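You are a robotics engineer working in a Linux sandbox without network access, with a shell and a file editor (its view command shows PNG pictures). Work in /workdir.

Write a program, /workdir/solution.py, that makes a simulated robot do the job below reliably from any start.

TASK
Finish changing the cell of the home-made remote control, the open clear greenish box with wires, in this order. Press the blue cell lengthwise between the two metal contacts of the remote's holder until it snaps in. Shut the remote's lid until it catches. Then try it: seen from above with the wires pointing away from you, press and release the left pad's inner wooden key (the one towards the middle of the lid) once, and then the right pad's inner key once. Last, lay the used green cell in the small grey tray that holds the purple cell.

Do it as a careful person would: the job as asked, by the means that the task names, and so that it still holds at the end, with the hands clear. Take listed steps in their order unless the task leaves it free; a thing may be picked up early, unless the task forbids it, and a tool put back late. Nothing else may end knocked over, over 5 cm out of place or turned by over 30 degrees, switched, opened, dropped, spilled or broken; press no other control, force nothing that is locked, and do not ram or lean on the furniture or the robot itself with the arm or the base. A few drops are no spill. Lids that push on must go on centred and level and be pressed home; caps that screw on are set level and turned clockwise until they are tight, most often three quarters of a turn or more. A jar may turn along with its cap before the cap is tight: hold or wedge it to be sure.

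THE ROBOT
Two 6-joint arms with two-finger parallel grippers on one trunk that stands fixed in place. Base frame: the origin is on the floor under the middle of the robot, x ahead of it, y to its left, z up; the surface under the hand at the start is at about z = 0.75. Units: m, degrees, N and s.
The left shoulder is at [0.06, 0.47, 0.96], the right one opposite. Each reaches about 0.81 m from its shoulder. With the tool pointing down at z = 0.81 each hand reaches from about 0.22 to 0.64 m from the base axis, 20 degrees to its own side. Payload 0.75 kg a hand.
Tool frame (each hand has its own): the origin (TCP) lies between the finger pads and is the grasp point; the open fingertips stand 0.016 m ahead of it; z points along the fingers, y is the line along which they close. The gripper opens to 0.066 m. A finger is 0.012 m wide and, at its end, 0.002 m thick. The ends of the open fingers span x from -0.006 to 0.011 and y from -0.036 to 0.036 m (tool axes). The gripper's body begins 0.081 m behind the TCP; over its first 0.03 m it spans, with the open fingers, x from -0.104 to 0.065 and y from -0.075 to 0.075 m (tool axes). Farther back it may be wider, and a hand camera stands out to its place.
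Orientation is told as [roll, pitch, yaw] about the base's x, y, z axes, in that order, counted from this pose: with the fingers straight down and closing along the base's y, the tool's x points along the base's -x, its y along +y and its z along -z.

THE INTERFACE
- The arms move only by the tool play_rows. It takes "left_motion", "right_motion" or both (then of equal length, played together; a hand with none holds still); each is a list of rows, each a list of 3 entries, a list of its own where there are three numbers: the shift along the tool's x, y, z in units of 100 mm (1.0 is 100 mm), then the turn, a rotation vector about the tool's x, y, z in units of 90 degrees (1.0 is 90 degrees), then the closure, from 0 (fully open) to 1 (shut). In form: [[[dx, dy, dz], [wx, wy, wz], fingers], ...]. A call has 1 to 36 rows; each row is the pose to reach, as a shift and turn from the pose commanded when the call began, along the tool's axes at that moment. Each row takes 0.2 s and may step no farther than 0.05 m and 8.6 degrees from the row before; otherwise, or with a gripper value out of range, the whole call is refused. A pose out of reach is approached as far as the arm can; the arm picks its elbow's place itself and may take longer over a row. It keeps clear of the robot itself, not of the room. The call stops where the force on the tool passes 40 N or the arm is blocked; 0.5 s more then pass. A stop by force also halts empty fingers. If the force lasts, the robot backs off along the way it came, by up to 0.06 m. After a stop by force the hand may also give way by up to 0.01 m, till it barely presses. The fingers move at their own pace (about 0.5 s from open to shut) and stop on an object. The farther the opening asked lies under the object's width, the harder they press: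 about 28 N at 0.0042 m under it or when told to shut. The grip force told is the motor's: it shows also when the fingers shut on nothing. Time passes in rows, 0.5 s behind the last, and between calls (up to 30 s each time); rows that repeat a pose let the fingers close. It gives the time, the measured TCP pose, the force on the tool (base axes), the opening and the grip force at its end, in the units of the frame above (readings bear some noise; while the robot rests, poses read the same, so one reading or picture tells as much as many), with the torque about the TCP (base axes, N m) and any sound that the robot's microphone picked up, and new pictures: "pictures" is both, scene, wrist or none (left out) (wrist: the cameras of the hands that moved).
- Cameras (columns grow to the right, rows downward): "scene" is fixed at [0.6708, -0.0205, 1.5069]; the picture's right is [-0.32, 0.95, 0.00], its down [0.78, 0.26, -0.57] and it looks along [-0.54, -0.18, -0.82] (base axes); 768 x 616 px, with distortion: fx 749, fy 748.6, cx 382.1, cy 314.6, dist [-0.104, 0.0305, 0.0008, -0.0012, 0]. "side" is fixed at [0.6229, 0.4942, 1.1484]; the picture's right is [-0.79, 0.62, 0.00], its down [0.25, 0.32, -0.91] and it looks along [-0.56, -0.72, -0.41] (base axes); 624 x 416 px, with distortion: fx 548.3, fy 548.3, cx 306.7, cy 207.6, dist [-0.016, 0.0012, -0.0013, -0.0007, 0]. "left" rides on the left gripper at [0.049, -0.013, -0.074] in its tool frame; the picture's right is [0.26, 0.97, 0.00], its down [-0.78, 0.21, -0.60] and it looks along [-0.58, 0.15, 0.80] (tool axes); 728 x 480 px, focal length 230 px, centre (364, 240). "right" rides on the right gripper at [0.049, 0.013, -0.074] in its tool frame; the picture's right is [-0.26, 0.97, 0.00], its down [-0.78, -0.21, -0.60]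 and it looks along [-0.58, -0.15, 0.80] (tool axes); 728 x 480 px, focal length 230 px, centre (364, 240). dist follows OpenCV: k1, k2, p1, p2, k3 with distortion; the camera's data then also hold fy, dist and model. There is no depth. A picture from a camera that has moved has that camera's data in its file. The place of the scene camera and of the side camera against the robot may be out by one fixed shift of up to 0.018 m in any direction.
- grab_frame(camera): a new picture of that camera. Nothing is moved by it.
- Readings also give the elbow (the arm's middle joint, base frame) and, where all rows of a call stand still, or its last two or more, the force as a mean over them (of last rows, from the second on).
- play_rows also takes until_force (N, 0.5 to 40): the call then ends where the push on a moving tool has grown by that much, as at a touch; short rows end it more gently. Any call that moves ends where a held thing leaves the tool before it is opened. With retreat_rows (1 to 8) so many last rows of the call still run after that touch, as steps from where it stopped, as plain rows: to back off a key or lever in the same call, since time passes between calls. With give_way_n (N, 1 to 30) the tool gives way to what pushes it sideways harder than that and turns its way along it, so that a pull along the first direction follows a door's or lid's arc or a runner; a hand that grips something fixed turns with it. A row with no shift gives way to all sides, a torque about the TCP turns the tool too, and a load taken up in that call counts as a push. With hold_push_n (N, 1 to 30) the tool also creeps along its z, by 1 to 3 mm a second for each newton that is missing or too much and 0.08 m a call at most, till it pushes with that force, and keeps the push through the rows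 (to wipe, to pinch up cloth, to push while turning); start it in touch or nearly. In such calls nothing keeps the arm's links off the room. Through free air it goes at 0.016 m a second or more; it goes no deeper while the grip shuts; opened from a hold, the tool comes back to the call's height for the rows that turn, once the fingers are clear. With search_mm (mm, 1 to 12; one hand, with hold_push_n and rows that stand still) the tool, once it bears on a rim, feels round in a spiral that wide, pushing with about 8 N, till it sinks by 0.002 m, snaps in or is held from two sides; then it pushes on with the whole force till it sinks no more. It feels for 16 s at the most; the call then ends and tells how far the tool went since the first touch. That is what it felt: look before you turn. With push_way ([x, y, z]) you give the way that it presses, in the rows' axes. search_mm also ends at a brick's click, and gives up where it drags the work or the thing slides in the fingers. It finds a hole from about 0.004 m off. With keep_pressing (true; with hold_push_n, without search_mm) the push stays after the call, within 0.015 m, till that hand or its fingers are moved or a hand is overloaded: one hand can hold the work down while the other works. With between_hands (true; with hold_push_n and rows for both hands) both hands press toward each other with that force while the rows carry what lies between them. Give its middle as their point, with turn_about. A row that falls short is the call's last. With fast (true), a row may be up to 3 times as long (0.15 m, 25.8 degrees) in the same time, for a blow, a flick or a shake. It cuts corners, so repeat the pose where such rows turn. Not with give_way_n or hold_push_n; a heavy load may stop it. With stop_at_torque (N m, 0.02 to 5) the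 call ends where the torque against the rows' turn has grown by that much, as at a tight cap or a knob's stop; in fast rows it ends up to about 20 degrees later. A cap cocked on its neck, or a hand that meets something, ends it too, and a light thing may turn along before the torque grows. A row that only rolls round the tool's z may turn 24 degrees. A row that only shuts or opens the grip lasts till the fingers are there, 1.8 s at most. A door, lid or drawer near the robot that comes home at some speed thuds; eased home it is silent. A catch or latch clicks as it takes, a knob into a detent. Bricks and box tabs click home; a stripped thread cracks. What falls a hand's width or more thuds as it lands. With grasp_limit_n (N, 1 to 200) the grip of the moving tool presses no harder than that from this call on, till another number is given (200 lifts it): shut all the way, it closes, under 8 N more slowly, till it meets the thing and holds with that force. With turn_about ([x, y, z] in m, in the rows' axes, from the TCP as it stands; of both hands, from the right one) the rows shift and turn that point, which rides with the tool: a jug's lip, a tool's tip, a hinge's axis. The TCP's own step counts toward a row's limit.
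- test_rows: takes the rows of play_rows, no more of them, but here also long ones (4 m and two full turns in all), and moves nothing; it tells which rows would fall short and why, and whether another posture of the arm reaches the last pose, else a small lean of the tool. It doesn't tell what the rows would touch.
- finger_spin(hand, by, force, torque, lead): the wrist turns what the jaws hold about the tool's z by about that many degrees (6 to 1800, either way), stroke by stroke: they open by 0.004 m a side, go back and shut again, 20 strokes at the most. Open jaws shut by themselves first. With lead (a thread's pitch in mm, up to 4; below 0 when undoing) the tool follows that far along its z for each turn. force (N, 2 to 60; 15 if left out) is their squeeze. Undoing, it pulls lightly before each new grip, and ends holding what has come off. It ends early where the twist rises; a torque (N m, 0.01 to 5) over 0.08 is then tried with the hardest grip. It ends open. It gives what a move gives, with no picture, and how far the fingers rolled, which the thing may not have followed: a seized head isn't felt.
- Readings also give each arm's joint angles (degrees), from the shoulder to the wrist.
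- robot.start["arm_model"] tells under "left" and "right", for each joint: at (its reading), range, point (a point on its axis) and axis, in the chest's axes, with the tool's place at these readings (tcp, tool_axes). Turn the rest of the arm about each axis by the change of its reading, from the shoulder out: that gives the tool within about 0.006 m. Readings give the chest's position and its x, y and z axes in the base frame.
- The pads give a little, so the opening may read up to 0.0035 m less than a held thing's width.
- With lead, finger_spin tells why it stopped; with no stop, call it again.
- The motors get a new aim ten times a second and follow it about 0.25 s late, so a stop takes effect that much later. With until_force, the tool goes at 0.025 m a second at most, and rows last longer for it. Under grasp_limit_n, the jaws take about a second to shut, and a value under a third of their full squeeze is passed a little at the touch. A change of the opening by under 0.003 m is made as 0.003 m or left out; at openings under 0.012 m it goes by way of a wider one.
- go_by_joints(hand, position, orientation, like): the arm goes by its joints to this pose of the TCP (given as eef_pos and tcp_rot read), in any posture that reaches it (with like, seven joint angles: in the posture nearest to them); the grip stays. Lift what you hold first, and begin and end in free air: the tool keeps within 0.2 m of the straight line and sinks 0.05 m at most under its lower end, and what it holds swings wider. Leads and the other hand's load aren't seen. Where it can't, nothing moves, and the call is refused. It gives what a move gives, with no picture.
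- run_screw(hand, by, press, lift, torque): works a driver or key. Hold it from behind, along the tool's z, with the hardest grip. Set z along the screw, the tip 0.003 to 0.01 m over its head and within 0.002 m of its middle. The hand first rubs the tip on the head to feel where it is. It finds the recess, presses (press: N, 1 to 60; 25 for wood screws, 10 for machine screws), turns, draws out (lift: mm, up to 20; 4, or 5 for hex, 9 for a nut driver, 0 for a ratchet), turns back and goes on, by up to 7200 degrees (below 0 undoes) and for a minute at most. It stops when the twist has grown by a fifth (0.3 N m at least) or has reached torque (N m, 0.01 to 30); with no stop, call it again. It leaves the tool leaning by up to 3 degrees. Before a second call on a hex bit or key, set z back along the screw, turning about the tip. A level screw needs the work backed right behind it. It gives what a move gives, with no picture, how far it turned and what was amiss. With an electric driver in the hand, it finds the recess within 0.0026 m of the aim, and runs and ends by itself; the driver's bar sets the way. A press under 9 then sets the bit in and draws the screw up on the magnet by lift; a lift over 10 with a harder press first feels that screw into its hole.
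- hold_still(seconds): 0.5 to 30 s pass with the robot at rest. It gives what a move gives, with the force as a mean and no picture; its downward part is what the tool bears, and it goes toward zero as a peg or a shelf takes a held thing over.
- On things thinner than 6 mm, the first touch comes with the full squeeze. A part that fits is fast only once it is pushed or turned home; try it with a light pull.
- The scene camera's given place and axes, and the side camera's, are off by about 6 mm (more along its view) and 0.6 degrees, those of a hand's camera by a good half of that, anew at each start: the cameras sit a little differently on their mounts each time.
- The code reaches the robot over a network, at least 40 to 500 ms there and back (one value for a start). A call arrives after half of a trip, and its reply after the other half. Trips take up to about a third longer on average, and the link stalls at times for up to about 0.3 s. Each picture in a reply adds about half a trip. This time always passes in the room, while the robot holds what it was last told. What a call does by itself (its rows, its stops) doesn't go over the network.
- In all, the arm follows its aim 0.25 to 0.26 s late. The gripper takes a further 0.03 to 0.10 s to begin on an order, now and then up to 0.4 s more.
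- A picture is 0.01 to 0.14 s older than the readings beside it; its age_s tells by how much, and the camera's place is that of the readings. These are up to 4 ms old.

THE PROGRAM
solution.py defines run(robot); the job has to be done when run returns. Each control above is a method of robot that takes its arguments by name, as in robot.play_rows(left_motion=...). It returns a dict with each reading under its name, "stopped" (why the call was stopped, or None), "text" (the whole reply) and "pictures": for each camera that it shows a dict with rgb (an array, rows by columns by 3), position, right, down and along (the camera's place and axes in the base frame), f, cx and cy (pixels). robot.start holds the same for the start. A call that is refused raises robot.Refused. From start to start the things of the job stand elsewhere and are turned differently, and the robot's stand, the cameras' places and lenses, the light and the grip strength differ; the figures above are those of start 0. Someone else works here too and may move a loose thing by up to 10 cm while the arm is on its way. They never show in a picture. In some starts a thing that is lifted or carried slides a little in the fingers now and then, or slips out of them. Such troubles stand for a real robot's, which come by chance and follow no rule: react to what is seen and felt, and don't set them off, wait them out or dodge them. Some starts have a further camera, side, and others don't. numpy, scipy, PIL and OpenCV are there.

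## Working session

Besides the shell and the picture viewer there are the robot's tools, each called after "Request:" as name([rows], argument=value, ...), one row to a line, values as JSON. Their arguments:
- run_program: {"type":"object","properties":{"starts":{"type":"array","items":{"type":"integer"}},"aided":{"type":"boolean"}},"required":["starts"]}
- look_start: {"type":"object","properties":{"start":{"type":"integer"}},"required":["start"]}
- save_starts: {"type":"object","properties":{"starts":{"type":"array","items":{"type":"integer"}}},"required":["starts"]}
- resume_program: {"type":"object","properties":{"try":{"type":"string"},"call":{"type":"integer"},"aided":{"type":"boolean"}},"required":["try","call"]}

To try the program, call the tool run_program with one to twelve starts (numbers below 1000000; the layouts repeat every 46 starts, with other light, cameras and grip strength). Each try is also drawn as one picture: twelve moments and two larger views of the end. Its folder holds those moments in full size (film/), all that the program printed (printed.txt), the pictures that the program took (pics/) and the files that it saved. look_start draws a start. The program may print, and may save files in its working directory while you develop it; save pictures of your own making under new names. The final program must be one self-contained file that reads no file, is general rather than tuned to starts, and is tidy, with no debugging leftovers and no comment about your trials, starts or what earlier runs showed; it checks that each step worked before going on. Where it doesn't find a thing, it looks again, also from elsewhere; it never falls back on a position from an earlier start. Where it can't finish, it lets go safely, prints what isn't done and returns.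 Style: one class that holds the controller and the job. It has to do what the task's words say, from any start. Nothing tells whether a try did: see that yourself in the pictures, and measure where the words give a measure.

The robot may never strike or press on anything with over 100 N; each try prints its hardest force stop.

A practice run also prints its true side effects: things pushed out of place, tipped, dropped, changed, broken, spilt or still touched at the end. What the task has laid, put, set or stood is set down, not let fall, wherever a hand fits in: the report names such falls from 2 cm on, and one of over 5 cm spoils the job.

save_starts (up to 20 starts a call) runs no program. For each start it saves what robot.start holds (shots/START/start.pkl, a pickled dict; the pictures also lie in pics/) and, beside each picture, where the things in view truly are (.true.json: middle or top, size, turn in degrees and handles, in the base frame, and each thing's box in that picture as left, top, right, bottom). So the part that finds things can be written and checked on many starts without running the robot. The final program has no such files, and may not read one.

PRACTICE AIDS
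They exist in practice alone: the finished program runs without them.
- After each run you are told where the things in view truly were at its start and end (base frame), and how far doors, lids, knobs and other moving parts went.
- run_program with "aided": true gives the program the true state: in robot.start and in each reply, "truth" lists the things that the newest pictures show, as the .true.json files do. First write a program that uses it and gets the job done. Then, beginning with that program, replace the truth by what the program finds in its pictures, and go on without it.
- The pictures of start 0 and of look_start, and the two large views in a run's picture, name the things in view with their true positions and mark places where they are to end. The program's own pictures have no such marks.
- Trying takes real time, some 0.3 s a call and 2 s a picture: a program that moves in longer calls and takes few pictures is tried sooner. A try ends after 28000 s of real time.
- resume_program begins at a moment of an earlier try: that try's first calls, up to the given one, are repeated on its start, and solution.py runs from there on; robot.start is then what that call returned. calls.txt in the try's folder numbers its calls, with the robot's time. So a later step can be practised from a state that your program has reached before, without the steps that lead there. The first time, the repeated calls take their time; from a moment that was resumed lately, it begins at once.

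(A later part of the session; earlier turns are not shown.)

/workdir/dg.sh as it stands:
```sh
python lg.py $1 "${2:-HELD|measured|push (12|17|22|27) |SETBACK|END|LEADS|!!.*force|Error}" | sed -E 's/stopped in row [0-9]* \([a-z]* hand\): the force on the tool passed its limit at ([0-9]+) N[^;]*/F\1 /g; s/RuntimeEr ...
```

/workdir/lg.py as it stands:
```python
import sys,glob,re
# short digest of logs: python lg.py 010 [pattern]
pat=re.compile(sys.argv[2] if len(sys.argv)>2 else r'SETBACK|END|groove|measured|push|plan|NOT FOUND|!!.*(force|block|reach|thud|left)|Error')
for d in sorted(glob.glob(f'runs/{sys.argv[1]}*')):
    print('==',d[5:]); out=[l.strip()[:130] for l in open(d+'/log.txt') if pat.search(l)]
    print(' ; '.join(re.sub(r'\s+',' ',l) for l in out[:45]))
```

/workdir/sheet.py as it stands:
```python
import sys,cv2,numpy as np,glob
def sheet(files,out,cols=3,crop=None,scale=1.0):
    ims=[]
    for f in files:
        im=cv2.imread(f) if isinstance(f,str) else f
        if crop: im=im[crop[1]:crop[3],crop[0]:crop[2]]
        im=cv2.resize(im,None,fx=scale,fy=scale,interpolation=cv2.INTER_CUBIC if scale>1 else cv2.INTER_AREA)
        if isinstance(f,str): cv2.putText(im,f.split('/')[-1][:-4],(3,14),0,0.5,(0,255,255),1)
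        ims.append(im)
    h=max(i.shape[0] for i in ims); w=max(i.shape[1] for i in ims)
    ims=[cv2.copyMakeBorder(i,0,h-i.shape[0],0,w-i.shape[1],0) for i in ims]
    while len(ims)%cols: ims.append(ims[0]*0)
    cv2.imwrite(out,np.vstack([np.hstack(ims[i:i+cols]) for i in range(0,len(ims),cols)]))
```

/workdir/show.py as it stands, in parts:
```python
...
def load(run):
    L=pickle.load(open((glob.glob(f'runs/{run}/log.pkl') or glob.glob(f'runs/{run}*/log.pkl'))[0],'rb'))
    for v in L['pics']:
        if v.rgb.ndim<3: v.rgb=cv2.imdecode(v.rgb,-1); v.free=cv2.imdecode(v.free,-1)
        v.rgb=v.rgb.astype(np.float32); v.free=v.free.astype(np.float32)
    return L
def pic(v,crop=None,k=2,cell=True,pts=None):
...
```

Request:
run_program(starts=[25,31,6,29,36,30], aided=true)

```text
start 25: the program ran to its end; ended at 358 s after 243 calls; force stops 0; side effects: none; picture: runs/020_start25/film.png
truly, at the start (base frame, m): remote control middle [0.565, 0.044, 0.76], turned -57.0 degrees; remote control lid middle [0.513, 0.012, 0.792], turned to 120.2 degrees (shut 0.0, open 125.0); left pad inner key middle [0.497, 0.022, 0.795], slid to -0.0 (shut 0.0, open 0.002); right pad inner key middle [0.519, -0.012, 0.797], slid to -0.0 (shut 0.0, open 0.002); lithium cell middle [0.296, 0.055, 0.757], turned 142.0 degrees; cell tray top [0.39, 0.1, 0.753], turned -90.0 degrees; lithium cell middle [0.414, 0.1, 0.761], turned -89.0 degrees; cell tray middle [0.39, 0.1, 0.757], turned -90.0 degrees; left pad outer key middle [0.482, 0.045, 0.797], slid to -0.0 (shut 0.0, open 0.002); left pad forward key middle [0.484, 0.03, 0.808], slid to -0.0 (shut 0.0, open 0.002); craft stick offcut middle [0.425, 0.302, 0.751], turned 10.0 degrees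; craft stick middle [0.49, 0.185, 0.751], turned -87.0 degrees; craft stick middle [0.497, 0.212, 0.751], turned -80.0 degrees; craft stick middle [0.49, 0.266, 0.751], turned -82.0 degrees; craft stick middle [0.504, 0.239, 0.751], turned -87.0 degrees; left pad reverse key middle [0.495, 0.038, 0.785], slid to -0.0 (shut 0.0, open 0.002)
truly, at the end (base frame, m): remote control middle [0.559, 0.075, 0.762], turned -63.0 degrees; remote control lid middle [0.501, 0.048, 0.792], turned to 124.9 degrees (shut 0.0, open 125.0); left pad inner key middle [0.486, 0.06, 0.794], slid to -0.0 (shut 0.0, open 0.002); right pad inner key middle [0.504, 0.024, 0.797], slid to -0.0 (shut 0.0, open 0.002); lithium cell middle [0.296, 0.055, 0.757], turned 142.0 degrees; cell tray top [0.39, 0.1, 0.753], turned -90.0 degrees; spare motor middle [0.435, -0.41, 0.758], turned -30.0 degrees; wire snippet middle [0.415, -0.469, 0.751], turned -20.0 degrees; spare motor middle [0.44, -0.51, 0.758], turned -110.0 degrees; craft stick offcut middle [0.425, 0.5, 0.751], turned -18.0 degrees; craft stick offcut middle [0.425, 0.302, 0.751], turned 10.0 degrees; wire snippet middle [0.46, -0.38, 0.751], turned -70.0 degrees; solder coil middle [0.49, -0.44, 0.754], turned -90.0 degrees; cardboard plate middle [0.5, 0.39, 0.751], turned -86.0 degrees; craft stick middle [0.49, 0.266, 0.751], turned -82.0 degrees; cardboard plate middle [0.5, 0.57, 0.751], turned -97.0 degrees
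truly, parts that move: remote control lid turns from 0 (shut) to 125 (open) degrees: 120.2 at the start, 120.2 to 125 on the way, 124.9 at the end; left pad inner key slides from 0 (shut) to 2 (open) mm: -0 at the start, -0 to -0 on the way, -0 at the end; right pad inner key slides from 0 (shut) to 2 (open) mm: -0 at the start, -0 to -0 on the way, -0 at the end; left pad outer key slides from 0 (shut) to 2 (open) mm: -0 at the start, -0 to -0 on the way, -0 at the end; left pad forward key slides from 0 (shut) to 2 (open) mm: -0 at the start, -0 to -0 on the way, -0 at the end; left pad reverse key slides from 0 (shut) to 2 (open) mm: -0 at the start, -0 to -0 on the way, -0 at the end; right pad forward key slides from 0 (shut) to 2 (open) mm: -0 at the start, -0 to -0 on the way, -0 at the end; right pad outer key slides from 0 (shut) to 2 (open) mm: -0 at the start, -0 to -0 on the way, -0 at the end
Setback: the remote is not where it was.
Setback: the blue cell lies askew on the holder.
Setback: the hand did not settle at the blue cell.
Setback: the hand did not settle at the blue cell.
Setback: the hand did not settle at the blue cell.
Setback: the blue cell has left the fingers.
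Not done: press the blue cell into the holder; shut the lid; press the left pad's inner key; press the right pad's inner key; lay the green cell in the tray.

start 31: the program ran to its end; ended at 488 s after 300 calls; force stops 0; side effects: none; picture: runs/020_start31/film.png
truly, at the start (base frame, m): remote control middle [0.465, -0.027, 0.76], turned 110.0 degrees; remote control lid middle [0.523, -0.007, 0.792], turned to 121.1 degrees (shut 0.0, open 125.0); left pad inner key middle [0.537, -0.02, 0.795], slid to -0.0 (shut 0.0, open 0.002); right pad inner key middle [0.523, 0.018, 0.796], slid to -0.0 (shut 0.0, open 0.002); lithium cell middle [0.302, 0.051, 0.757], turned -80.0 degrees; cell tray top [0.39, 0.1, 0.753], turned -90.0 degrees; lithium cell middle [0.414, 0.1, 0.761], turned -89.0 degrees; cell tray middle [0.39, 0.1, 0.757], turned -90.0 degrees; right pad forward key middle [0.526, 0.032, 0.808], slid to -0.0 (shut 0.0, open 0.002); right pad outer key middle [0.514, 0.041, 0.796], slid to -0.0 (shut 0.0, open 0.002); near small motor flag middle [0.41, -0.007, 0.759], turned to 2.7 degrees (shut 0.0, open 360.0); near small motor middle [0.411, -0.011, 0.76], turned 16.0 degrees; lithium cell middle [0.35, -0.17, 0.757], turned -90.0 degrees; blue and red wire middle [0.313, -0.027, 0.753]; far gear motor middle [0.359, -0.032, 0.755], turned -81.0 degrees; green and black wire middle [0.312, -0.029, 0.753]
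truly, at the end (base frame, m): remote control middle [0.381, -0.216, 0.76], turned 115.0 degrees; remote control lid middle [0.384, -0.216, 0.774], turned to 6.3 degrees (shut 0.0, open 125.0); left pad inner key middle [0.386, -0.235, 0.78], slid to -0.0 (shut 0.0, open 0.002); right pad inner key middle [0.367, -0.199, 0.78], slid to -0.0 (shut 0.0, open 0.002); lithium cell middle [0.388, 0.097, 0.761], turned 89.0 degrees; cell tray top [0.39, 0.099, 0.753], turned -90.0 degrees; spare motor middle [0.435, -0.41, 0.758], turned -30.0 degrees; left pad forward key middle [0.379, -0.253, 0.782], slid to -0.0 (shut 0.0, open 0.002); left pad outer key middle [0.396, -0.261, 0.78], slid to -0.0 (shut 0.0, open 0.002); craft stick offcut middle [0.425, 0.5, 0.751], turned -18.0 degrees; spare motor middle [0.44, -0.51, 0.758], turned -110.0 degrees; near gear motor middle [0.402, -0.271, 0.761], turned -156.0 degrees; blue and red wire middle [0.383, -0.247, 0.769]; near gear motor flag middle [0.41, -0.29, 0.753], turned to 0.0 degrees (shut 0.0, open 360.0); green and black wire middle [0.376, -0.243, 0.768]; left pad reverse key middle [0.403, -0.242, 0.779], slid to -0.0 (shut 0.0, open 0.002)
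truly, parts that move: remote control lid turns from 0 (shut) to 125 (open) degrees: 121.1 at the start, 5.9 to 125 on the way, 6.3 at the end; left pad inner key slides from 0 (shut) to 2 (open) mm: -0 at the start, -0 to -0 on the way, -0 at the end; right pad inner key slides from 0 (shut) to 2 (open) mm: -0 at the start, -0 to -0 on the way, -0 at the end; right pad forward key slides from 0 (shut) to 2 (open) mm: -0 at the start, -0 to -0 on the way, -0 at the end; right pad outer key slides from 0 (shut) to 2 (open) mm: -0 at the start, -0 to -0 on the way, -0 at the end; near small motor flag turns from 0 (shut) to 360 (open) degrees: 2.7 at the start, -32988.2 to 28 on the way, -32988.2 at the end; far gear motor flag turns from 0 (shut) to 360 (open) degrees: -0 at the start, -0 to -0 on the way, -0 at the end; far small motor flag turns from 0 (shut) to 360 (open) degrees: -0 at the start, -4.1 to -0 on the way, -4.1 at the end
Setback: the lid did not catch.
Setback: the lid did not catch.
The job is done.

start 6: the program ran to its end; ended at 397 s after 260 calls; force stops 0; side effects: none; picture: runs/020_start6/film.png
truly, at the start (base frame, m): remote control middle [0.567, 0.044, 0.76], turned -4.0 degrees; remote control lid middle [0.562, -0.017, 0.792], turned to 120.2 degrees (shut 0.0, open 125.0); left pad inner key middle [0.544, -0.024, 0.795], slid to -0.0 (shut 0.0, open 0.002); right pad inner key middle [0.584, -0.027, 0.797], slid to -0.0 (shut 0.0, open 0.002); lithium cell middle [0.299, 0.008, 0.757], turned -3.0 degrees; cell tray top [0.39, 0.1, 0.753], turned -90.0 degrees; lithium cell middle [0.35, -0.17, 0.757], turned -90.0 degrees; left pad forward key middle [0.53, -0.03, 0.808], slid to -0.0 (shut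 0.0, open 0.002); left pad outer key middle [0.516, -0.022, 0.797], slid to -0.0 (shut 0.0, open 0.002); craft stick offcut middle [0.425, 0.302, 0.751], turned 10.0 degrees; lithium cell middle [0.414, 0.1, 0.761], turned -89.0 degrees; craft stick middle [0.49, 0.185, 0.751], turned -87.0 degrees; craft stick middle [0.497, 0.212, 0.751], turned -80.0 degrees; craft stick middle [0.49, 0.266, 0.751], turned -82.0 degrees; cell tray middle [0.39, 0.1, 0.757], turned -90.0 degrees; craft stick middle [0.504, 0.239, 0.751], turned -87.0 degrees
truly, at the end (base frame, m): remote control middle [0.548, 0.017, 0.76], turned -8.0 degrees; remote control lid middle [0.547, 0.016, 0.77], turned to -0.0 degrees (shut 0.0, open 125.0); left pad inner key middle [0.531, 0.025, 0.775], slid to -0.0 (shut 0.0, open 0.002); right pad inner key middle [0.571, 0.021, 0.775], slid to -0.0 (shut 0.0, open 0.002); lithium cell middle [0.392, 0.097, 0.761], turned -90.0 degrees; cell tray top [0.389, 0.1, 0.753], turned -90.0 degrees; spare motor middle [0.435, -0.41, 0.758], turned -30.0 degrees; craft stick offcut middle [0.425, 0.5, 0.751], turned -18.0 degrees; spare motor middle [0.44, -0.51, 0.758], turned -110.0 degrees; craft stick offcut middle [0.425, 0.302, 0.751], turned 10.0 degrees; solder coil middle [0.49, -0.44, 0.754], turned -90.0 degrees; cardboard plate middle [0.5, 0.39, 0.751], turned -86.0 degrees; craft stick middle [0.49, 0.266, 0.751], turned -82.0 degrees; cardboard plate middle [0.5, 0.57, 0.751], turned -97.0 degrees; brass tip cleaner middle [0.575, -0.415, 0.761], turned -90.0 degrees; craft stick middle [0.504, 0.239, 0.751], turned -87.0 degrees
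truly, parts that move: remote control lid turns from 0 (shut) to 125 (open) degrees: 120.2 at the start, -0 to 125 on the way, -0 at the end; left pad inner key slides from 0 (shut) to 2 (open) mm: -0 at the start, -0 to 0.1 on the way, -0 at the end; right pad inner key slides from 0 (shut) to 2 (open) mm: -0 at the start, -0 to -0 on the way, -0 at the end; left pad forward key slides from 0 (shut) to 2 (open) mm: -0 at the start, -0 to -0 on the way, -0 at the end; left pad outer key slides from 0 (shut) to 2 (open) mm: -0 at the start, -0 to -0 on the way, -0 at the end; left pad reverse key slides from 0 (shut) to 2 (open) mm: -0 at the start, -0 to -0 on the way, -0 at the end; right pad forward key slides from 0 (shut) to 2 (open) mm: -0 at the start, -0 to -0 on the way, -0 at the end; test button slides from 0 (shut) to 2 (open) mm: -0 at the start, -0 to -0 on the way, -0 at the end
Setback: the blue cell lies askew on the holder.
The job is done.

start 29: the program ran to its end; ended at 263 s after 189 calls; force stops 0; side effects: none; picture: runs/020_start29/film.png
truly, at the start (base frame, m): remote control middle [0.57, 0.032, 0.76], turned -38.0 degrees; remote control lid middle [0.532, -0.016, 0.792], turned to 120.2 degrees (shut 0.0, open 125.0); left pad inner key middle [0.513, -0.011, 0.795], slid to -0.0 (shut 0.0, open 0.002); right pad inner key middle [0.545, -0.037, 0.797], slid to -0.0 (shut 0.0, open 0.002); lithium cell middle [0.303, 0.083, 0.757], turned 120.0 degrees; cell tray top [0.39, 0.1, 0.753], turned -90.0 degrees; lithium cell middle [0.414, 0.1, 0.761], turned -89.0 degrees; cell tray middle [0.39, 0.1, 0.757], turned -90.0 degrees; craft stick middle [0.49, 0.185, 0.751], turned -87.0 degrees; craft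 stick middle [0.497, 0.212, 0.751], turned -80.0 degrees; craft stick offcut middle [0.425, 0.302, 0.751], turned 10.0 degrees; craft stick middle [0.504, 0.239, 0.751], turned -87.0 degrees; craft stick middle [0.49, 0.266, 0.751], turned -82.0 degrees; left pad outer key middle [0.491, 0.005, 0.797], slid to -0.0 (shut 0.0, open 0.002); left pad forward key middle [0.498, -0.009, 0.808], slid to -0.0 (shut 0.0, open 0.002); left pad reverse key middle [0.506, 0.002, 0.785], slid to -0.0 (shut 0.0, open 0.002)
truly, at the end (base frame, m): remote control middle [0.584, 0.025, 0.761], turned -55.0 degrees; remote control lid middle [0.582, 0.025, 0.772], turned to -0.0 degrees (shut 0.0, open 125.0); left pad inner key middle [0.577, 0.043, 0.776], slid to -0.0 (shut 0.0, open 0.002); right pad inner key middle [0.602, 0.011, 0.777], slid to -0.0 (shut 0.0, open 0.002); lithium cell middle [0.39, 0.102, 0.761], turned 90.0 degrees; cell tray top [0.389, 0.1, 0.753], turned -90.0 degrees; spare motor middle [0.435, -0.41, 0.758], turned -30.0 degrees; craft stick offcut middle [0.425, 0.5, 0.751], turned -18.0 degrees; spare motor middle [0.44, -0.51, 0.758], turned -110.0 degrees; craft stick offcut middle [0.425, 0.302, 0.751], turned 10.0 degrees; solder coil middle [0.49, -0.44, 0.754], turned -90.0 degrees; cardboard plate middle [0.5, 0.39, 0.751], turned -86.0 degrees; craft stick middle [0.49, 0.266, 0.751], turned -82.0 degrees; cardboard plate middle [0.5, 0.57, 0.751], turned -97.0 degrees; brass tip cleaner middle [0.575, -0.415, 0.761], turned -90.0 degrees; craft stick middle [0.504, 0.239, 0.751], turned -87.0 degrees
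truly, parts that move: remote control lid turns from 0 (shut) to 125 (open) degrees: 120.2 at the start, -0 to 124.8 on the way, -0 at the end; left pad inner key slides from 0 (shut) to 2 (open) mm: -0 at the start, -0 to 1.5 on the way, -0 at the end; right pad inner key slides from 0 (shut) to 2 (open) mm: -0 at the start, -0 to -0 on the way, -0 at the end; left pad outer key slides from 0 (shut) to 2 (open) mm: -0 at the start, -0 to -0 on the way, -0 at the end; left pad forward key slides from 0 (shut) to 2 (open) mm: -0 at the start, -0 to -0 on the way, -0 at the end; left pad reverse key slides from 0 (shut) to 2 (open) mm: -0 at the start, -0 to -0 on the way, -0 at the end; test button slides from 0 (shut) to 2 (open) mm: -0 at the start, -0 to -0 on the way, -0 at the end; far small motor flag turns from 0 (shut) to 360 (open) degrees: -0 at the start, -0 to -0 on the way, -0 at the end
The job is done.

start 36: the program ran to its end; ended at 605 s after 404 calls; force stops 0; side effects: none; picture: runs/020_start36/film.png
truly, at the start (base frame, m): remote control middle [0.421, -0.132, 0.76], turned -101.0 degrees; remote control lid middle [0.361, -0.119, 0.792], turned to 120.2 degrees (shut 0.0, open 125.0); left pad inner key middle [0.357, -0.101, 0.795], slid to -0.0 (shut 0.0, open 0.002); right pad inner key middle [0.348, -0.14, 0.797], slid to -0.0 (shut 0.0, open 0.002); lithium cell middle [0.305, -0.007, 0.757], turned 118.0 degrees; cell tray top [0.39, 0.1, 0.753], turned -90.0 degrees; near gear motor flag middle [0.426, -0.233, 0.755], turned to 0.0 degrees (shut 0.0, open 360.0); near gear motor middle [0.449, -0.23, 0.755], turned 99.0 degrees; near small motor middle [0.448, -0.21, 0.758], turned 81.0 degrees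; near small motor flag middle [0.443, -0.209, 0.758], turned to -0.0 degrees (shut 0.0, open 360.0); lithium cell middle [0.414, 0.1, 0.761], turned -89.0 degrees; right pad forward key middle [0.339, -0.151, 0.809], slid to -0.0 (shut 0.0, open 0.002); right pad outer key middle [0.344, -0.164, 0.796], slid to -0.0 (shut 0.0, open 0.002); cell tray middle [0.39, 0.1, 0.757], turned -90.0 degrees; left pad outer key middle [0.362, -0.073, 0.797], slid to -0.0 (shut 0.0, open 0.002); left pad forward key middle [0.353, -0.086, 0.808], slid to -0.0 (shut 0.0, open 0.002)
truly, at the end (base frame, m): remote control middle [0.554, -0.149, 0.77], turned -94.0 degrees; remote control lid middle [0.55, -0.148, 0.779], turned to -0.0 degrees (shut 0.0, open 125.0); left pad inner key middle [0.556, -0.131, 0.786], slid to -0.0 (shut 0.0, open 0.002); right pad inner key middle [0.555, -0.171, 0.786], slid to -0.0 (shut 0.0, open 0.002); lithium cell middle [0.389, 0.098, 0.761], turned -91.0 degrees; cell tray top [0.389, 0.1, 0.753], turned -90.0 degrees; spare motor middle [0.435, -0.41, 0.758], turned -30.0 degrees; craft stick offcut middle [0.425, 0.5, 0.751], turned -18.0 degrees; spare motor middle [0.44, -0.51, 0.758], turned -110.0 degrees; craft stick offcut middle [0.425, 0.302, 0.751], turned 10.0 degrees; solder coil middle [0.49, -0.44, 0.754], turned -90.0 degrees; cardboard plate middle [0.5, 0.39, 0.751], turned -86.0 degrees; near gear motor flag middle [0.437, -0.234, 0.755], turned to 0.0 degrees (shut 0.0, open 360.0); craft stick middle [0.49, 0.266, 0.751], turned -82.0 degrees; near gear motor middle [0.458, -0.226, 0.755], turned 110.0 degrees; cardboard plate middle [0.5, 0.57, 0.751], turned -97.0 degrees
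truly, parts that move: remote control lid turns from 0 (shut) to 125 (open) degrees: 120.2 at the start, -0 to 125 on the way, -0 at the end; left pad inner key slides from 0 (shut) to 2 (open) mm: -0 at the start, -0 to -0 on the way, -0 at the end; right pad inner key slides from 0 (shut) to 2 (open) mm: -0 at the start, -0 to -0 on the way, -0 at the end; near gear motor flag turns from 0 (shut) to 360 (open) degrees: 0 at the start, 0 to 0 on the way, 0 at the end; near small motor flag turns from 0 (shut) to 360 (open) degrees: -0 at the start, -0 to 50698.6 on the way, 50698.6 at the end; right pad forward key slides from 0 (shut) to 2 (open) mm: -0 at the start, -0 to -0 on the way, -0 at the end; right pad outer key slides from 0 (shut) to 2 (open) mm: -0 at the start, -0 to -0 on the way, -0 at the end; left pad outer key slides from 0 (shut) to 2 (open) mm: -0 at the start, -0 to -0 on the way, -0 at the end
Setback: the blue cell has slid in the fingers.
Setback: the remote is not where it was.
Setback: the blue cell is not in the remote.
Setback: the remote is not where it was.
Setback: the blue cell did not go between the contacts.
The job is done.

start 30: the program ran to its end; ended at 395 s after 254 calls; force stops 0; side effects: none; picture: runs/020_start30/film.png
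truly, at the start (base frame, m): remote control middle [0.432, -0.137, 0.761], turned 68.0 degrees; remote control lid middle [0.49, -0.161, 0.791], turned to 121.6 degrees (shut 0.0, open 125.0); left pad inner key middle [0.491, -0.18, 0.793], slid to -0.0 (shut 0.0, open 0.002); right pad inner key middle [0.507, -0.143, 0.795], slid to -0.0 (shut 0.0, open 0.002); lithium cell middle [0.306, -0.049, 0.757], turned 20.0 degrees; cell tray top [0.39, 0.05, 0.753], turned -90.0 degrees; lithium cell middle [0.414, 0.05, 0.761], turned -89.0 degrees; cell tray middle [0.39, 0.05, 0.757], turned -90.0 degrees; blue and red wire middle [0.406, -0.033, 0.759]; green and black wire middle [0.404, -0.034, 0.758]; near gear motor middle [0.422, -0.033, 0.757], turned -93.0 degrees; blue and red wire middle [0.425, -0.051, 0.759]; green and black wire middle [0.425, -0.051, 0.758]; far gear motor middle [0.348, -0.07, 0.755], turned -121.0 degrees; spare motor middle [0.435, -0.46, 0.758], turned -30.0 degrees; near small motor middle [0.417, -0.056, 0.758], turned -110.0 degrees
truly, at the end (base frame, m): remote control middle [0.428, -0.141, 0.761], turned 63.0 degrees; remote control lid middle [0.429, -0.142, 0.771], turned to -0.0 degrees (shut 0.0, open 125.0); left pad inner key middle [0.416, -0.155, 0.777], slid to -0.0 (shut 0.0, open 0.002); right pad inner key middle [0.432, -0.118, 0.777], slid to -0.0 (shut 0.0, open 0.002); lithium cell middle [0.388, 0.049, 0.761], turned 90.0 degrees; cell tray top [0.393, 0.048, 0.753], turned -90.0 degrees; craft stick offcut middle [0.425, 0.45, 0.751], turned -18.0 degrees; spare motor middle [0.435, -0.46, 0.758], turned -30.0 degrees; spare motor middle [0.44, -0.56, 0.758], turned -110.0 degrees; solder coil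 middle [0.49, -0.49, 0.754], turned -90.0 degrees; craft stick offcut middle [0.425, 0.252, 0.751], turned 10.0 degrees; cardboard plate middle [0.5, 0.34, 0.751], turned -86.0 degrees; cardboard plate middle [0.5, 0.52, 0.751], turned -97.0 degrees; left pad outer key middle [0.402, -0.179, 0.777], slid to -0.0 (shut 0.0, open 0.002); left pad reverse key middle [0.421, -0.173, 0.776], slid to -0.0 (shut 0.0, open 0.002); left pad forward key middle [0.397, -0.161, 0.777], slid to -0.0 (shut 0.0, open 0.002)
truly, parts that move: remote control lid turns from 0 (shut) to 125 (open) degrees: 121.6 at the start, -0 to 125 on the way, -0 at the end; left pad inner key slides from 0 (shut) to 2 (open) mm: -0 at the start, -0 to -0 on the way, -0 at the end; right pad inner key slides from 0 (shut) to 2 (open) mm: -0 at the start, -0 to -0 on the way, -0 at the end; near small motor flag turns from 0 (shut) to 360 (open) degrees: 0 at the start, 0 to 47137.7 on the way, 47137.7 at the end; left pad outer key slides from 0 (shut) to 2 (open) mm: -0 at the start, -0 to -0 on the way, -0 at the end; left pad forward key slides from 0 (shut) to 2 (open) mm: -0 at the start, -0 to -0 on the way, -0 at the end; left pad reverse key slides from 0 (shut) to 2 (open) mm: -0 at the start, -0 to -0 on the way, -0 at the end; right pad forward key slides from 0 (shut) to 2 (open) mm: -0 at the start, -0 to -0 on the way, -0 at the end
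Setback: the tray is not where it was.
Setback: the tray is not where it was.
The job is done.
```

```bash
cd /workdir; ./dg.sh 020 'HELD|measured|push (12|17|22|27) |SETBACK|END|LEADS|!!.*force|Error|plan' 1500 | sed 's/ total [0-9.]* here [0-9.]*//g'
```

```text
== 020_start25
plan right side -1.0 off 0 pitch 0 roll 0 ; plan left side -1.0 off -8 pitch 20 roll 0 ; -3.5 3.7,-0.4,20.6 8d tip15 T6.1,20 ; -3.5 0.1,-1.1,21.6 7d tip16 T1.9,21 ; -3.5 -3.5,-0.6,20.5 5d tip15 T-1.1,20 ; -3.5 -3.7,-0.3,21.3 3d tip16 T-0.7,21 ; -2.5 -3.0,2.7,16.8 2d tip12 T-1.0,17 ; M0.89[2.2 -22.3 13.4] [57.1 2.6 -4.1] ; push 12 '' L19 ; M0.94[0.8 -22. 11. ] [57.2 1.2 3.5] ; push 17 'snap' L28 ; SETBACK 147.6 ('the remote is not where it was') ; M0.75[19. -21.9 9.7] [56.8 2.3 7.4] ; SETBACK 164.9 ('the blue cell lies askew on the holder') ; plan left side -1.0 off -8 pitch 20 roll 5 ; SETBACK 208.1 ('the hand did not settle at the blue cell') ; plan left side -1.0 off -8 pitch 23 roll 0 ; SETBACK 258.7 ('the hand did not settle at the blue cell') ; plan left side -1.0 off -8 pitch 23 roll 0 ; SETBACK 306.9 ('the hand did not settle at the blue cell') ; plan left side -1.0 off -8 pitch 27 roll 0 ; SETBACK 352.4 ('the blue cell has left the fingers') ; END 358.1 278 100
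== 020_start29
plan left side -1.0 off -8 pitch 27 roll 10 ; -3.5 4.4,-0.0,20.0 7d tip13 T7.2,20 ; -3.5 1.8,-1.8,20.2 6d tip14 T4.9,20 ; -3.5 -0.8,0.1,18.7 4d tip13 T1.6,19 ; -3.5 -3.5,0.2,19.1 3d tip13 T-0.6,19 ; -3.5 -3.4,0.1,20.5 2d tip15 T-1.4,20 ; -2.5 -3.1,-0.1,16.4 1d tip11 T-0.6,16 ; M0.88[-0.8 -22.6 14.5] [57.3 1.3 0.5] ; push 12 'snap' L29 ; M0.83[0.5 -22.3 9.2] [56.9 1.4 -6.7] ; !! 133.1 stopped in row 4 (left hand): the held thing left the tool; the commanded pose is now the measured one {'stopped in row 4 ; !! 150.1 stopped in row 4 (left hand): the held thing left the tool; the commanded pose is now the measured one {'left hand out of ; plan left side -1.0 off 0 pitch 0 roll 0 ; END 263.4 274 69
== 020_start30
plan right side -1.0 off 0 pitch 0 roll 0 ; -3.5 2.7,-1.6,20.5 8d tip14 T1.8,23 ; -3.5 -0.1,-0.2,19.8 7d tip13 T-0.9,22 ; -3.5 -0.4,-0.2,19.9 6d tip13 T-1.4,22 ; -2.5 0.3,-0.6,17.5 1d tip11 T-0.6,20 ; M1.0[-0.6 -22.4 14.2] [57.3 0.9 1.7] ; push 12 'snap' L1 ; M0.86[-0.4 -22.4 9.1] [57.2 1.2 3.8] ; LEADS 6 [24.5 11.3] [27. 11.3] ; LEADS 10 [-27. -11.3] [-22.5 -11.3] ; SETBACK 217.5 ('the tray is not where it was') ; plan left side 1.0 off 0 pitch 0 roll 0 ; SETBACK 288.5 ('the tray is not where it was') ; plan left side 1.0 off 0 pitch 0 roll 0 ; END 394.6 334 97
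== 020_start31
LEADS 31 [-48.7 -7.3] [-43. 32.] ; plan right side -1.0 off 0 pitch 0 roll 0 ; -3.5 1.2,-0.2,21.1 8d tip14 T1.2,21 ; -3.5 -1.4,-0.7,21.8 6d tip15 T-1.5,22 ; -3.5 -1.2,-0.6,21.7 5d tip15 T-1.6,22 ; -2.5 -0.2,0.4,18.3 1d tip12 T-0.5,18 ; M0.96[-0.5 -21.9 14.4] [57. 4.9 2.2] ; push 12 'snap' L12 ; M0.79[-0.6 -22. 10. ] [57.1 2.5 4.5] ; LEADS 82 [-48.7 24. ] [-8. 32.] ; LEADS 26 [-48.7 -34. ] [-14.1 32. ] ; LEADS 6 [-16.6 32. ] [-14.1 32. ] ; LEADS 17 [-48.7 -34. ] [-19.7 32. ] ; push 22 '' L7 ; SETBACK 327.3 ('the lid did not catch') ; push 22 '' L6 ; SETBACK 364.4 ('the lid did not catch') ; plan left side 1.0 off 0 pitch 0 roll 0 ; END 487.4 501 116
== 020_start36
plan right side -1.0 off 9 pitch -16 roll -10 ; SETBACK 73.4 ('the blue cell has slid in the fingers') ; plan right side 1.0 off 9 pitch -12 roll 5 ; SETBACK 126.7 ('the remote is not where it was') ; plan right side 1.0 off 0 pitch 0 roll 0 ; +3.5 -1.7,1.0,18.8 -8d tip14 T-1.4,19 ; +3.5 0.7,1.0,17.7 -7d tip13 T0.8,18 ; +3.5 0.5,1.4,16.7 -5d tip12 T1.1,17 ; +2.5 -0.4,0.7,14.7 -1d tip10 T0.1,15 ; SETBACK 212.6 ('the blue cell is not in the remote') ; SETBACK 223.3 ('the remote is not where it was') ; plan right side 1.0 off 11 pitch 8 roll 0 ; +3.5 0.6,0.3,22.0 -8d tip12 T3.1,29 ; +3.5 4.6,-0.1,21.6 -6d tip11 T7.2,29 ; +3.5 8.0,-0.6,21.3 -5d tip11 T10.3,28 ; +3.5 -0.3,0.6,21.9 -8d tip11 T3.1,29 ; +3.5 3.9,1.1,21.6 -6d tip11 T7.0,29 ; +3.5 6.9,0.6,21.9 -5d tip12 T10.1,29 ; +3.5 -1.3,-0.4,21.7 -8d tip11 T2.2,29 ; +3.5 3.7,-0.1,21.1 -6d tip11 T7.2,28 ; +3.5 7.3,1.2,20.1 -5d tip10 T10.0,28 ; +3.5 -2.2,1.2,21.3 -8d tip11 T-1.2,28 ; +3.5 2.1,1.1,20.4 -6d tip10 T2.9,27 ; +3.5 6.5,0.9,20.1 -4d tip10 T7.3,27 ; +3.5 -2.2,0.6,21.7 -6d tip11 T0.9,29 ; +3.5 0.9,1.1,21.1 -5d tip10 T3.9,28 ; +3.5 5.1,1.7,20.6 -4d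 tip10 T7.9,28 ; +3.5 8.9,0.5,20.2 -2d tip10 T11.0,27 ; SETBACK 355.2 ('the blue cell did not go between the contacts') ; plan right side 1.0 off 0 pitch 0 roll 0 ; +3.5 -0.5,1.5,18.8 -8d tip13 T-0.5,24 ; +3.5 1.0,0.9,18.5 -7d tip13 T1.6,23 ; +3.5 0.8,1.3,18.0 -5d tip12 T0.7,23 ; +2.5 0.3,1
== 020_start6
plan right side 1.0 off 0 pitch 0 roll 0 ; plan left side 1.0 off -9 pitch 8 roll 5 ; -3.5 3.2,0.7,19.5 8d tip10 T3.6,18 ; -3.5 2.1,0.1,19.6 8d tip10 T1.6,18 ; -2.5 2.2,-0.4,21.8 1d tip14 T1.7,21 ; -2.5 2.4,-0.2,22.1 -0d tip14 T1.6,21 ; -2.5 2.3,-0.1,22.0 0d tip14 T2.6,21 ; M0.85[0.1 -22.2 15.3] [56.4 -3.9 9.3] ; SETBACK 152.4 ('the blue cell lies askew on the holder') ; plan left side 1.0 off -8 pitch 23 roll -10 ; -3.5 3.1,-0.6,19.9 8d tip16 T4.0,20 ; -3.5 -1.0,-0.7,20.3 7d tip16 T-1.5,21 ; -3.5 -1.6,-0.7,19.1 5d tip15 T-2.0,20 ; -2.5 -0.1,0.8,14.6 0d tip12 T-0.8,15 ; M0.99[-0.4 -20.7 16. ] [57. 2.6 5.5] ; push 12 'snap' L27 ; M0.87[-0. -21.8 9.6] [57.2 -0.4 -3.4] ; !! 245.3 stopped in row 4 (left hand): the held thing left the tool; the commanded pose is now the measured one {'stopped in row 4 ; !! 247.8 stopped in row 3 (left hand): the held thing left the tool; the commanded pose is now the measured one {'stopped in row 3 ; !! 250.1 stopped in row 3 (left hand): the held thing left the tool; the commanded pose is now the measured one {'stopped in row 3 ; plan left side 1.0 off 0 pitch 0 roll 0 ; END 397.2 306 101
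```

```bash
cd /workdir; cat > seg.sh <<'E'
# seg.sh RUN from-regex count
grep -v "stops so far" runs/$1/log.txt | grep -m1 -A$3 -E "$2" | sed -E 's/ +/ /g; s/\[ /[/g; s/ [0-9.]+s / /; s/(left|right) //' | cut -c1-${4:-125}
E
chmod +x seg.sh; ./seg.sh 020_start25 "push 12" 22; echo; ./seg.sh 020_start6 "HELD-3.5 2.1" 10
```

```text
 push 12 '' lean 19
 38 remote [0.69] d[3.5 2.1 1. ] tip[0.9 -22.5 62. ] lid 122 rc [565 50] -60
 38 blue [0.93] d[-2.7 2.4 0.5] tip[0.1 -6.9 51.4]
 cell_in [1.9 -21.8 10.2] [57.2 2.1 1.2] true [0. -22. 12.] 9
 39 remote [0.83] d[-2.5 1.6 -4.8] tip[11.9 28.8 70.9] lid 122 rc [565 50] -60
 measured 0.94 [0.8 -22. 11. ] [57.2 1.2 3.5]
press_cell 17 t=135/104
 40 remote [0.64] d[-0.9 -3.9 3.9] tip[13.1 -21.5 45.8] lid 122 rc [565 50] -60
 41 remote [0.62] d[-0.4 -0.2 -0.2] tip[16. -22.4 38.3] lid 122 rc [565 50] -60
 42 remote [0.61] d[-1.1 -0.6 -0.3] tip[14.7 -22.6 28.8] lid 122 rc [565 50] -60
 !! 144.0 None {'heard': 'snap'}
 push 17 'snap' lean 28
 43 remote [0.77] d[3.8 4.6 0.4] tip[28. -19.9 65.9] lid 123 rc [565 52] -60
 43 blue [0.8] d[0.8 -3.4 -0.1] tip[21.5 -3.9 54.4]
 cell_in [7.3 -22.4 11. ] [57.3 1.2 0.9] true [0. -22. 9.] 1
 44 remote [0.0, 0.38] NOT FOUND
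SETBACK 147.6 RuntimeError('the remote is not where it was')
recover t=148/115
inspect remote t=150/116
 survey remote t=150/116
 move 153.6 13 err [-1.2 -1.3 7.6] str 0.566 lean 0
 45 scene remote [0.92, 0.87] at[579.1 52. 767.5] vs true[14.1 0. 17.5] lid 123 rc [565 52] -60
 46 remote [0.01, 0.89] d[-12.1 -3.5 -19.1] tip[11.9 24.6 103.8] lid 123 rc [565 52] -60

 HELD-3.5 2.1,0.1,19.6 8d tip10 T1.6,18
 move 138.0 2 err [-0.4 -1.3 2.6] str 0.961 lean 30
 33 remote [0.75] d[-1.8 0.7 0.4] tip[-5.5 -24.5 18.3] cell[2.2 -22.8 21.8] [-0.4 0.9] true[1.7 -23.9 21. ] lid 121 rc [563 4
 HELD-2.5 2.2,-0.4,21.8 1d tip14 T1.7,21
 move 140.0 3 err [1. -1.1 2.8] str 0.964 lean 30
 34 remote [0.75] d[-0.7 0. -0.1] tip[-5.5 -24.1 18.7] cell[2.3 -22.6 22. ] [-1.1 0.2] true[1.6 -22.9 21. ] lid 121 rc [563 4
 HELD-2.5 2.4,-0.2,22.1 -0d tip14 T1.6,21
 move 142.0 3 err [1.1 -1. 2.9] str 0.968 lean 29
 35 remote [0.75] d[-0. -0.1 0.1] tip[-5.5 -23.9 18.5] cell[2.3 -22.4 21.9] [-1.8 0.2] true[2.6 -22.9 21. ] lid 121 rc [562 4
 HELD-2.5 2.3,-0.1,22.0 0d tip14 T2.6,21
 let_go 0.019 t=142/101
```

```bash
cd /workdir; grep -E "NOT FOUND|SETBACK" runs/020_start36/log.txt runs/020_start30/log.txt runs/020_start25/log.txt | sed -E 's/ +/ /g' | cut -c6-95 | head -24; python show.py 020_start25 39 42 43 44 49 50
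```

```text
020_start36/log.txt:SETBACK 73.4 RuntimeError('the blue cell has slid in the fingers')
020_start36/log.txt: 27 right remote [-0.02, 0.33] 0.9s NOT FOUND
020_start36/log.txt:SETBACK 126.7 RuntimeError('the remote is not where it was')
020_start36/log.txt: 49 right blue [0.04, 0.37] 0.1s NOT FOUND
020_start36/log.txt:SETBACK 212.6 RuntimeError('the blue cell is not in the remote')
020_start36/log.txt: 50 left remote [0.0, 0.19] 0.9s NOT FOUND
020_start36/log.txt:SETBACK 223.3 RuntimeError('the remote is not where it was')
020_start36/log.txt:SETBACK 355.2 RuntimeError('the blue cell did not go between the conta
020_start30/log.txt: 58 right tray [0.2, 0.43] 0.8s NOT FOUND
020_start30/log.txt:SETBACK 217.5 RuntimeError('the tray is not where it was')
020_start30/log.txt: 74 left tray [0.04, 0.48] 0.8s NOT FOUND
020_start30/log.txt:SETBACK 288.5 RuntimeError('the tray is not where it was')
020_start25/log.txt: 44 left remote [0.0, 0.38] 0.7s NOT FOUND
020_start25/log.txt:SETBACK 147.6 RuntimeError('the remote is not where it was')
020_start25/log.txt:SETBACK 164.9 RuntimeError('the blue cell lies askew on the holder')
020_start25/log.txt:SETBACK 208.1 RuntimeError('the hand did not settle at the blue cell')
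020_start25/log.txt:SETBACK 258.7 RuntimeError('the hand did not settle at the blue cell')
020_start25/log.txt:SETBACK 306.9 RuntimeError('the hand did not settle at the blue cell')
020_start25/log.txt:SETBACK 352.4 RuntimeError('the blue cell has left the fingers')
```

View /workdir/v/a.png

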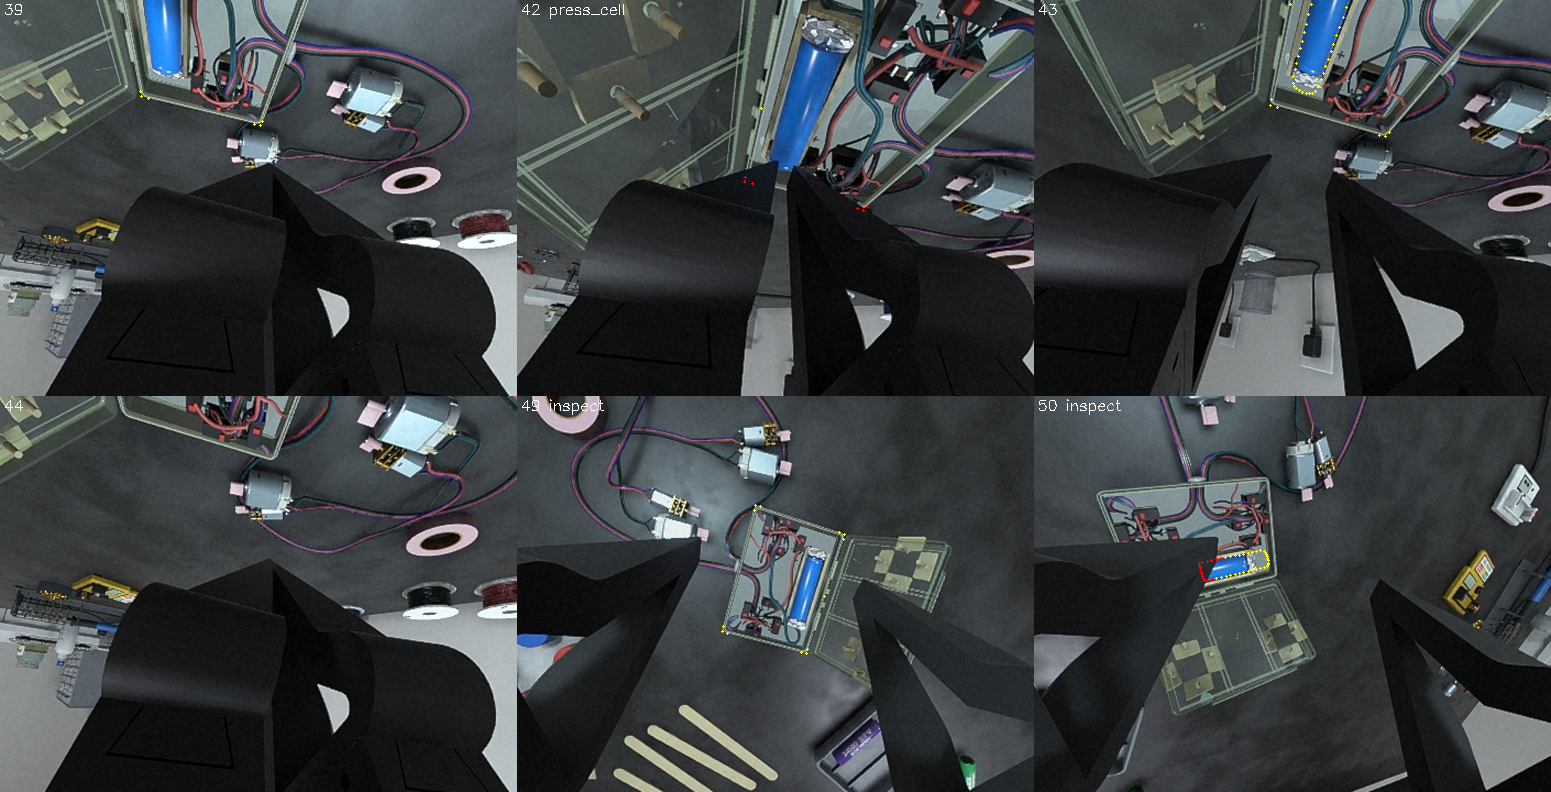

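```bash
cd /workdir
./seg.sh 020_start36 "^uncover_cell" 200 100 | grep -E "uncover|pick|plan|held|set_down|SETBACK|remote \[|lower" | sed -E 's/d\[[^]]*\] //' | head -34; python - <<'E'
import sys; sys.argv=['x']
from show import *
P=load('020_start36')['pics']; Q=load('020_start30')['pics']
sheet([pic(v,(130,0,600,330),1.0) for v in [P[13],P[14],P[27],P[49],Q[58],Q[74]]],'v/a.png',3)
E
```

```text
uncover_cell t=30/21
pick blue t=41/28
 plan total 2.5 here 1.1 side -1.0 off 9 pitch -16 roll -10
 held 12 [0.67, 0.68] 0.0127 [7.6 0.3 -2.1] -12.1 taken [7.6 0. -1.7] -15.1
 lower remote t=61/45
 13 remote [-0.0, 0.79] tip[59.1 -55.8 12.7] cell[53.2 -57.8 17.5] [15.1 -9.9] tru
 held 14 [0.65, 0.54] 0.0127 [4.8 -0.1 0.9] -10.9 taken [7.6 0. -1.7] -15.1
 15 remote [-0.02, 0.79] tip[55.7 -63.2 11.1] cell[49.6 -62.7 15.8] [-4.4 -10.7] tr
SETBACK 73.4 RuntimeError('the blue cell has slid in the fingers')
 set_down t=73/71
 held 17 [0.65, 0.53] 0.0127 [-1. -0.8 8. ] -34.7 taken [7.6 0. -1.7] -15.1
 held 18 [0.67, 0.46] 0.0127 [-1. -0.8 8. ] -34.7 taken [7.6 0. -1.7] -15.1
 19 remote [-0.0, 0.75] tip[-91.6 130.2 88.8] lid 121 rc [423 -126] -101
 20 remote [0.86] tip[-29.1 -1.1 102.5] lid 121 rc [423 -126] -101
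uncover_cell t=101/99
pick blue t=110/104
 plan total 3.6 here 2.4 side 1.0 off 9 pitch -12 roll 5
 held 26 [0.96] 0.0124 [-4.2 0.2 -5.4] -7.5 taken [-3.6 0. -4.7] -6.9
 lower remote t=124/117
 27 remote [-0.02, 0.33] NOT FOUND
SETBACK 126.7 RuntimeError('the remote is not where it was')
 set_down t=127/123
 29 scene remote [0.75, 0.68] at[496.2 -89.7 753.8] vs true[2.2 5.3 3.8] lid 120 rc [494 -95] -109
 30 remote [0.87] tip[-21.5 2.7 98.5] lid 120 rc [494 -95] -109
uncover_cell t=154/141
pick blue t=157/144
 plan total 0.5 here 0.0 side 1.0 off 0 pitch 0 roll 0
 held 36 [0.94] 0.0127 [2.2 0.2 -6.1] 2.4 taken [2.1 0. -6.1] 1.8
 lower remote t=177/156
 40 remote [0.72] tip[-9.8 -8.8 32.7] cell[-7.5 -9.2 36.7] [0.7 -14.6] true[-7.8 -8.
 41 remote [0.71] tip[-4.8 -21.3 28.6] cell[-3.4 -21.4 32.8] [-0.3 -7.5] true[-3.6
 42 remote [0.68] tip[-5.5 -22.4 20.6] cell[-3.9 -22.6 24.7] [0.2 -9.8] true[-3.3 -2
 43 remote [0.67] tip[-5.8 -21.8 14.1] cell[-4.2 -22. 18.3] [0.4 -10. ] true[-3.3 -2
 44 remote [0.68] tip[-6.2 -20.9 15.2] cell[-4.6 -21. 19.3] [-0.1 -9.6] true[-3.9 -1
```

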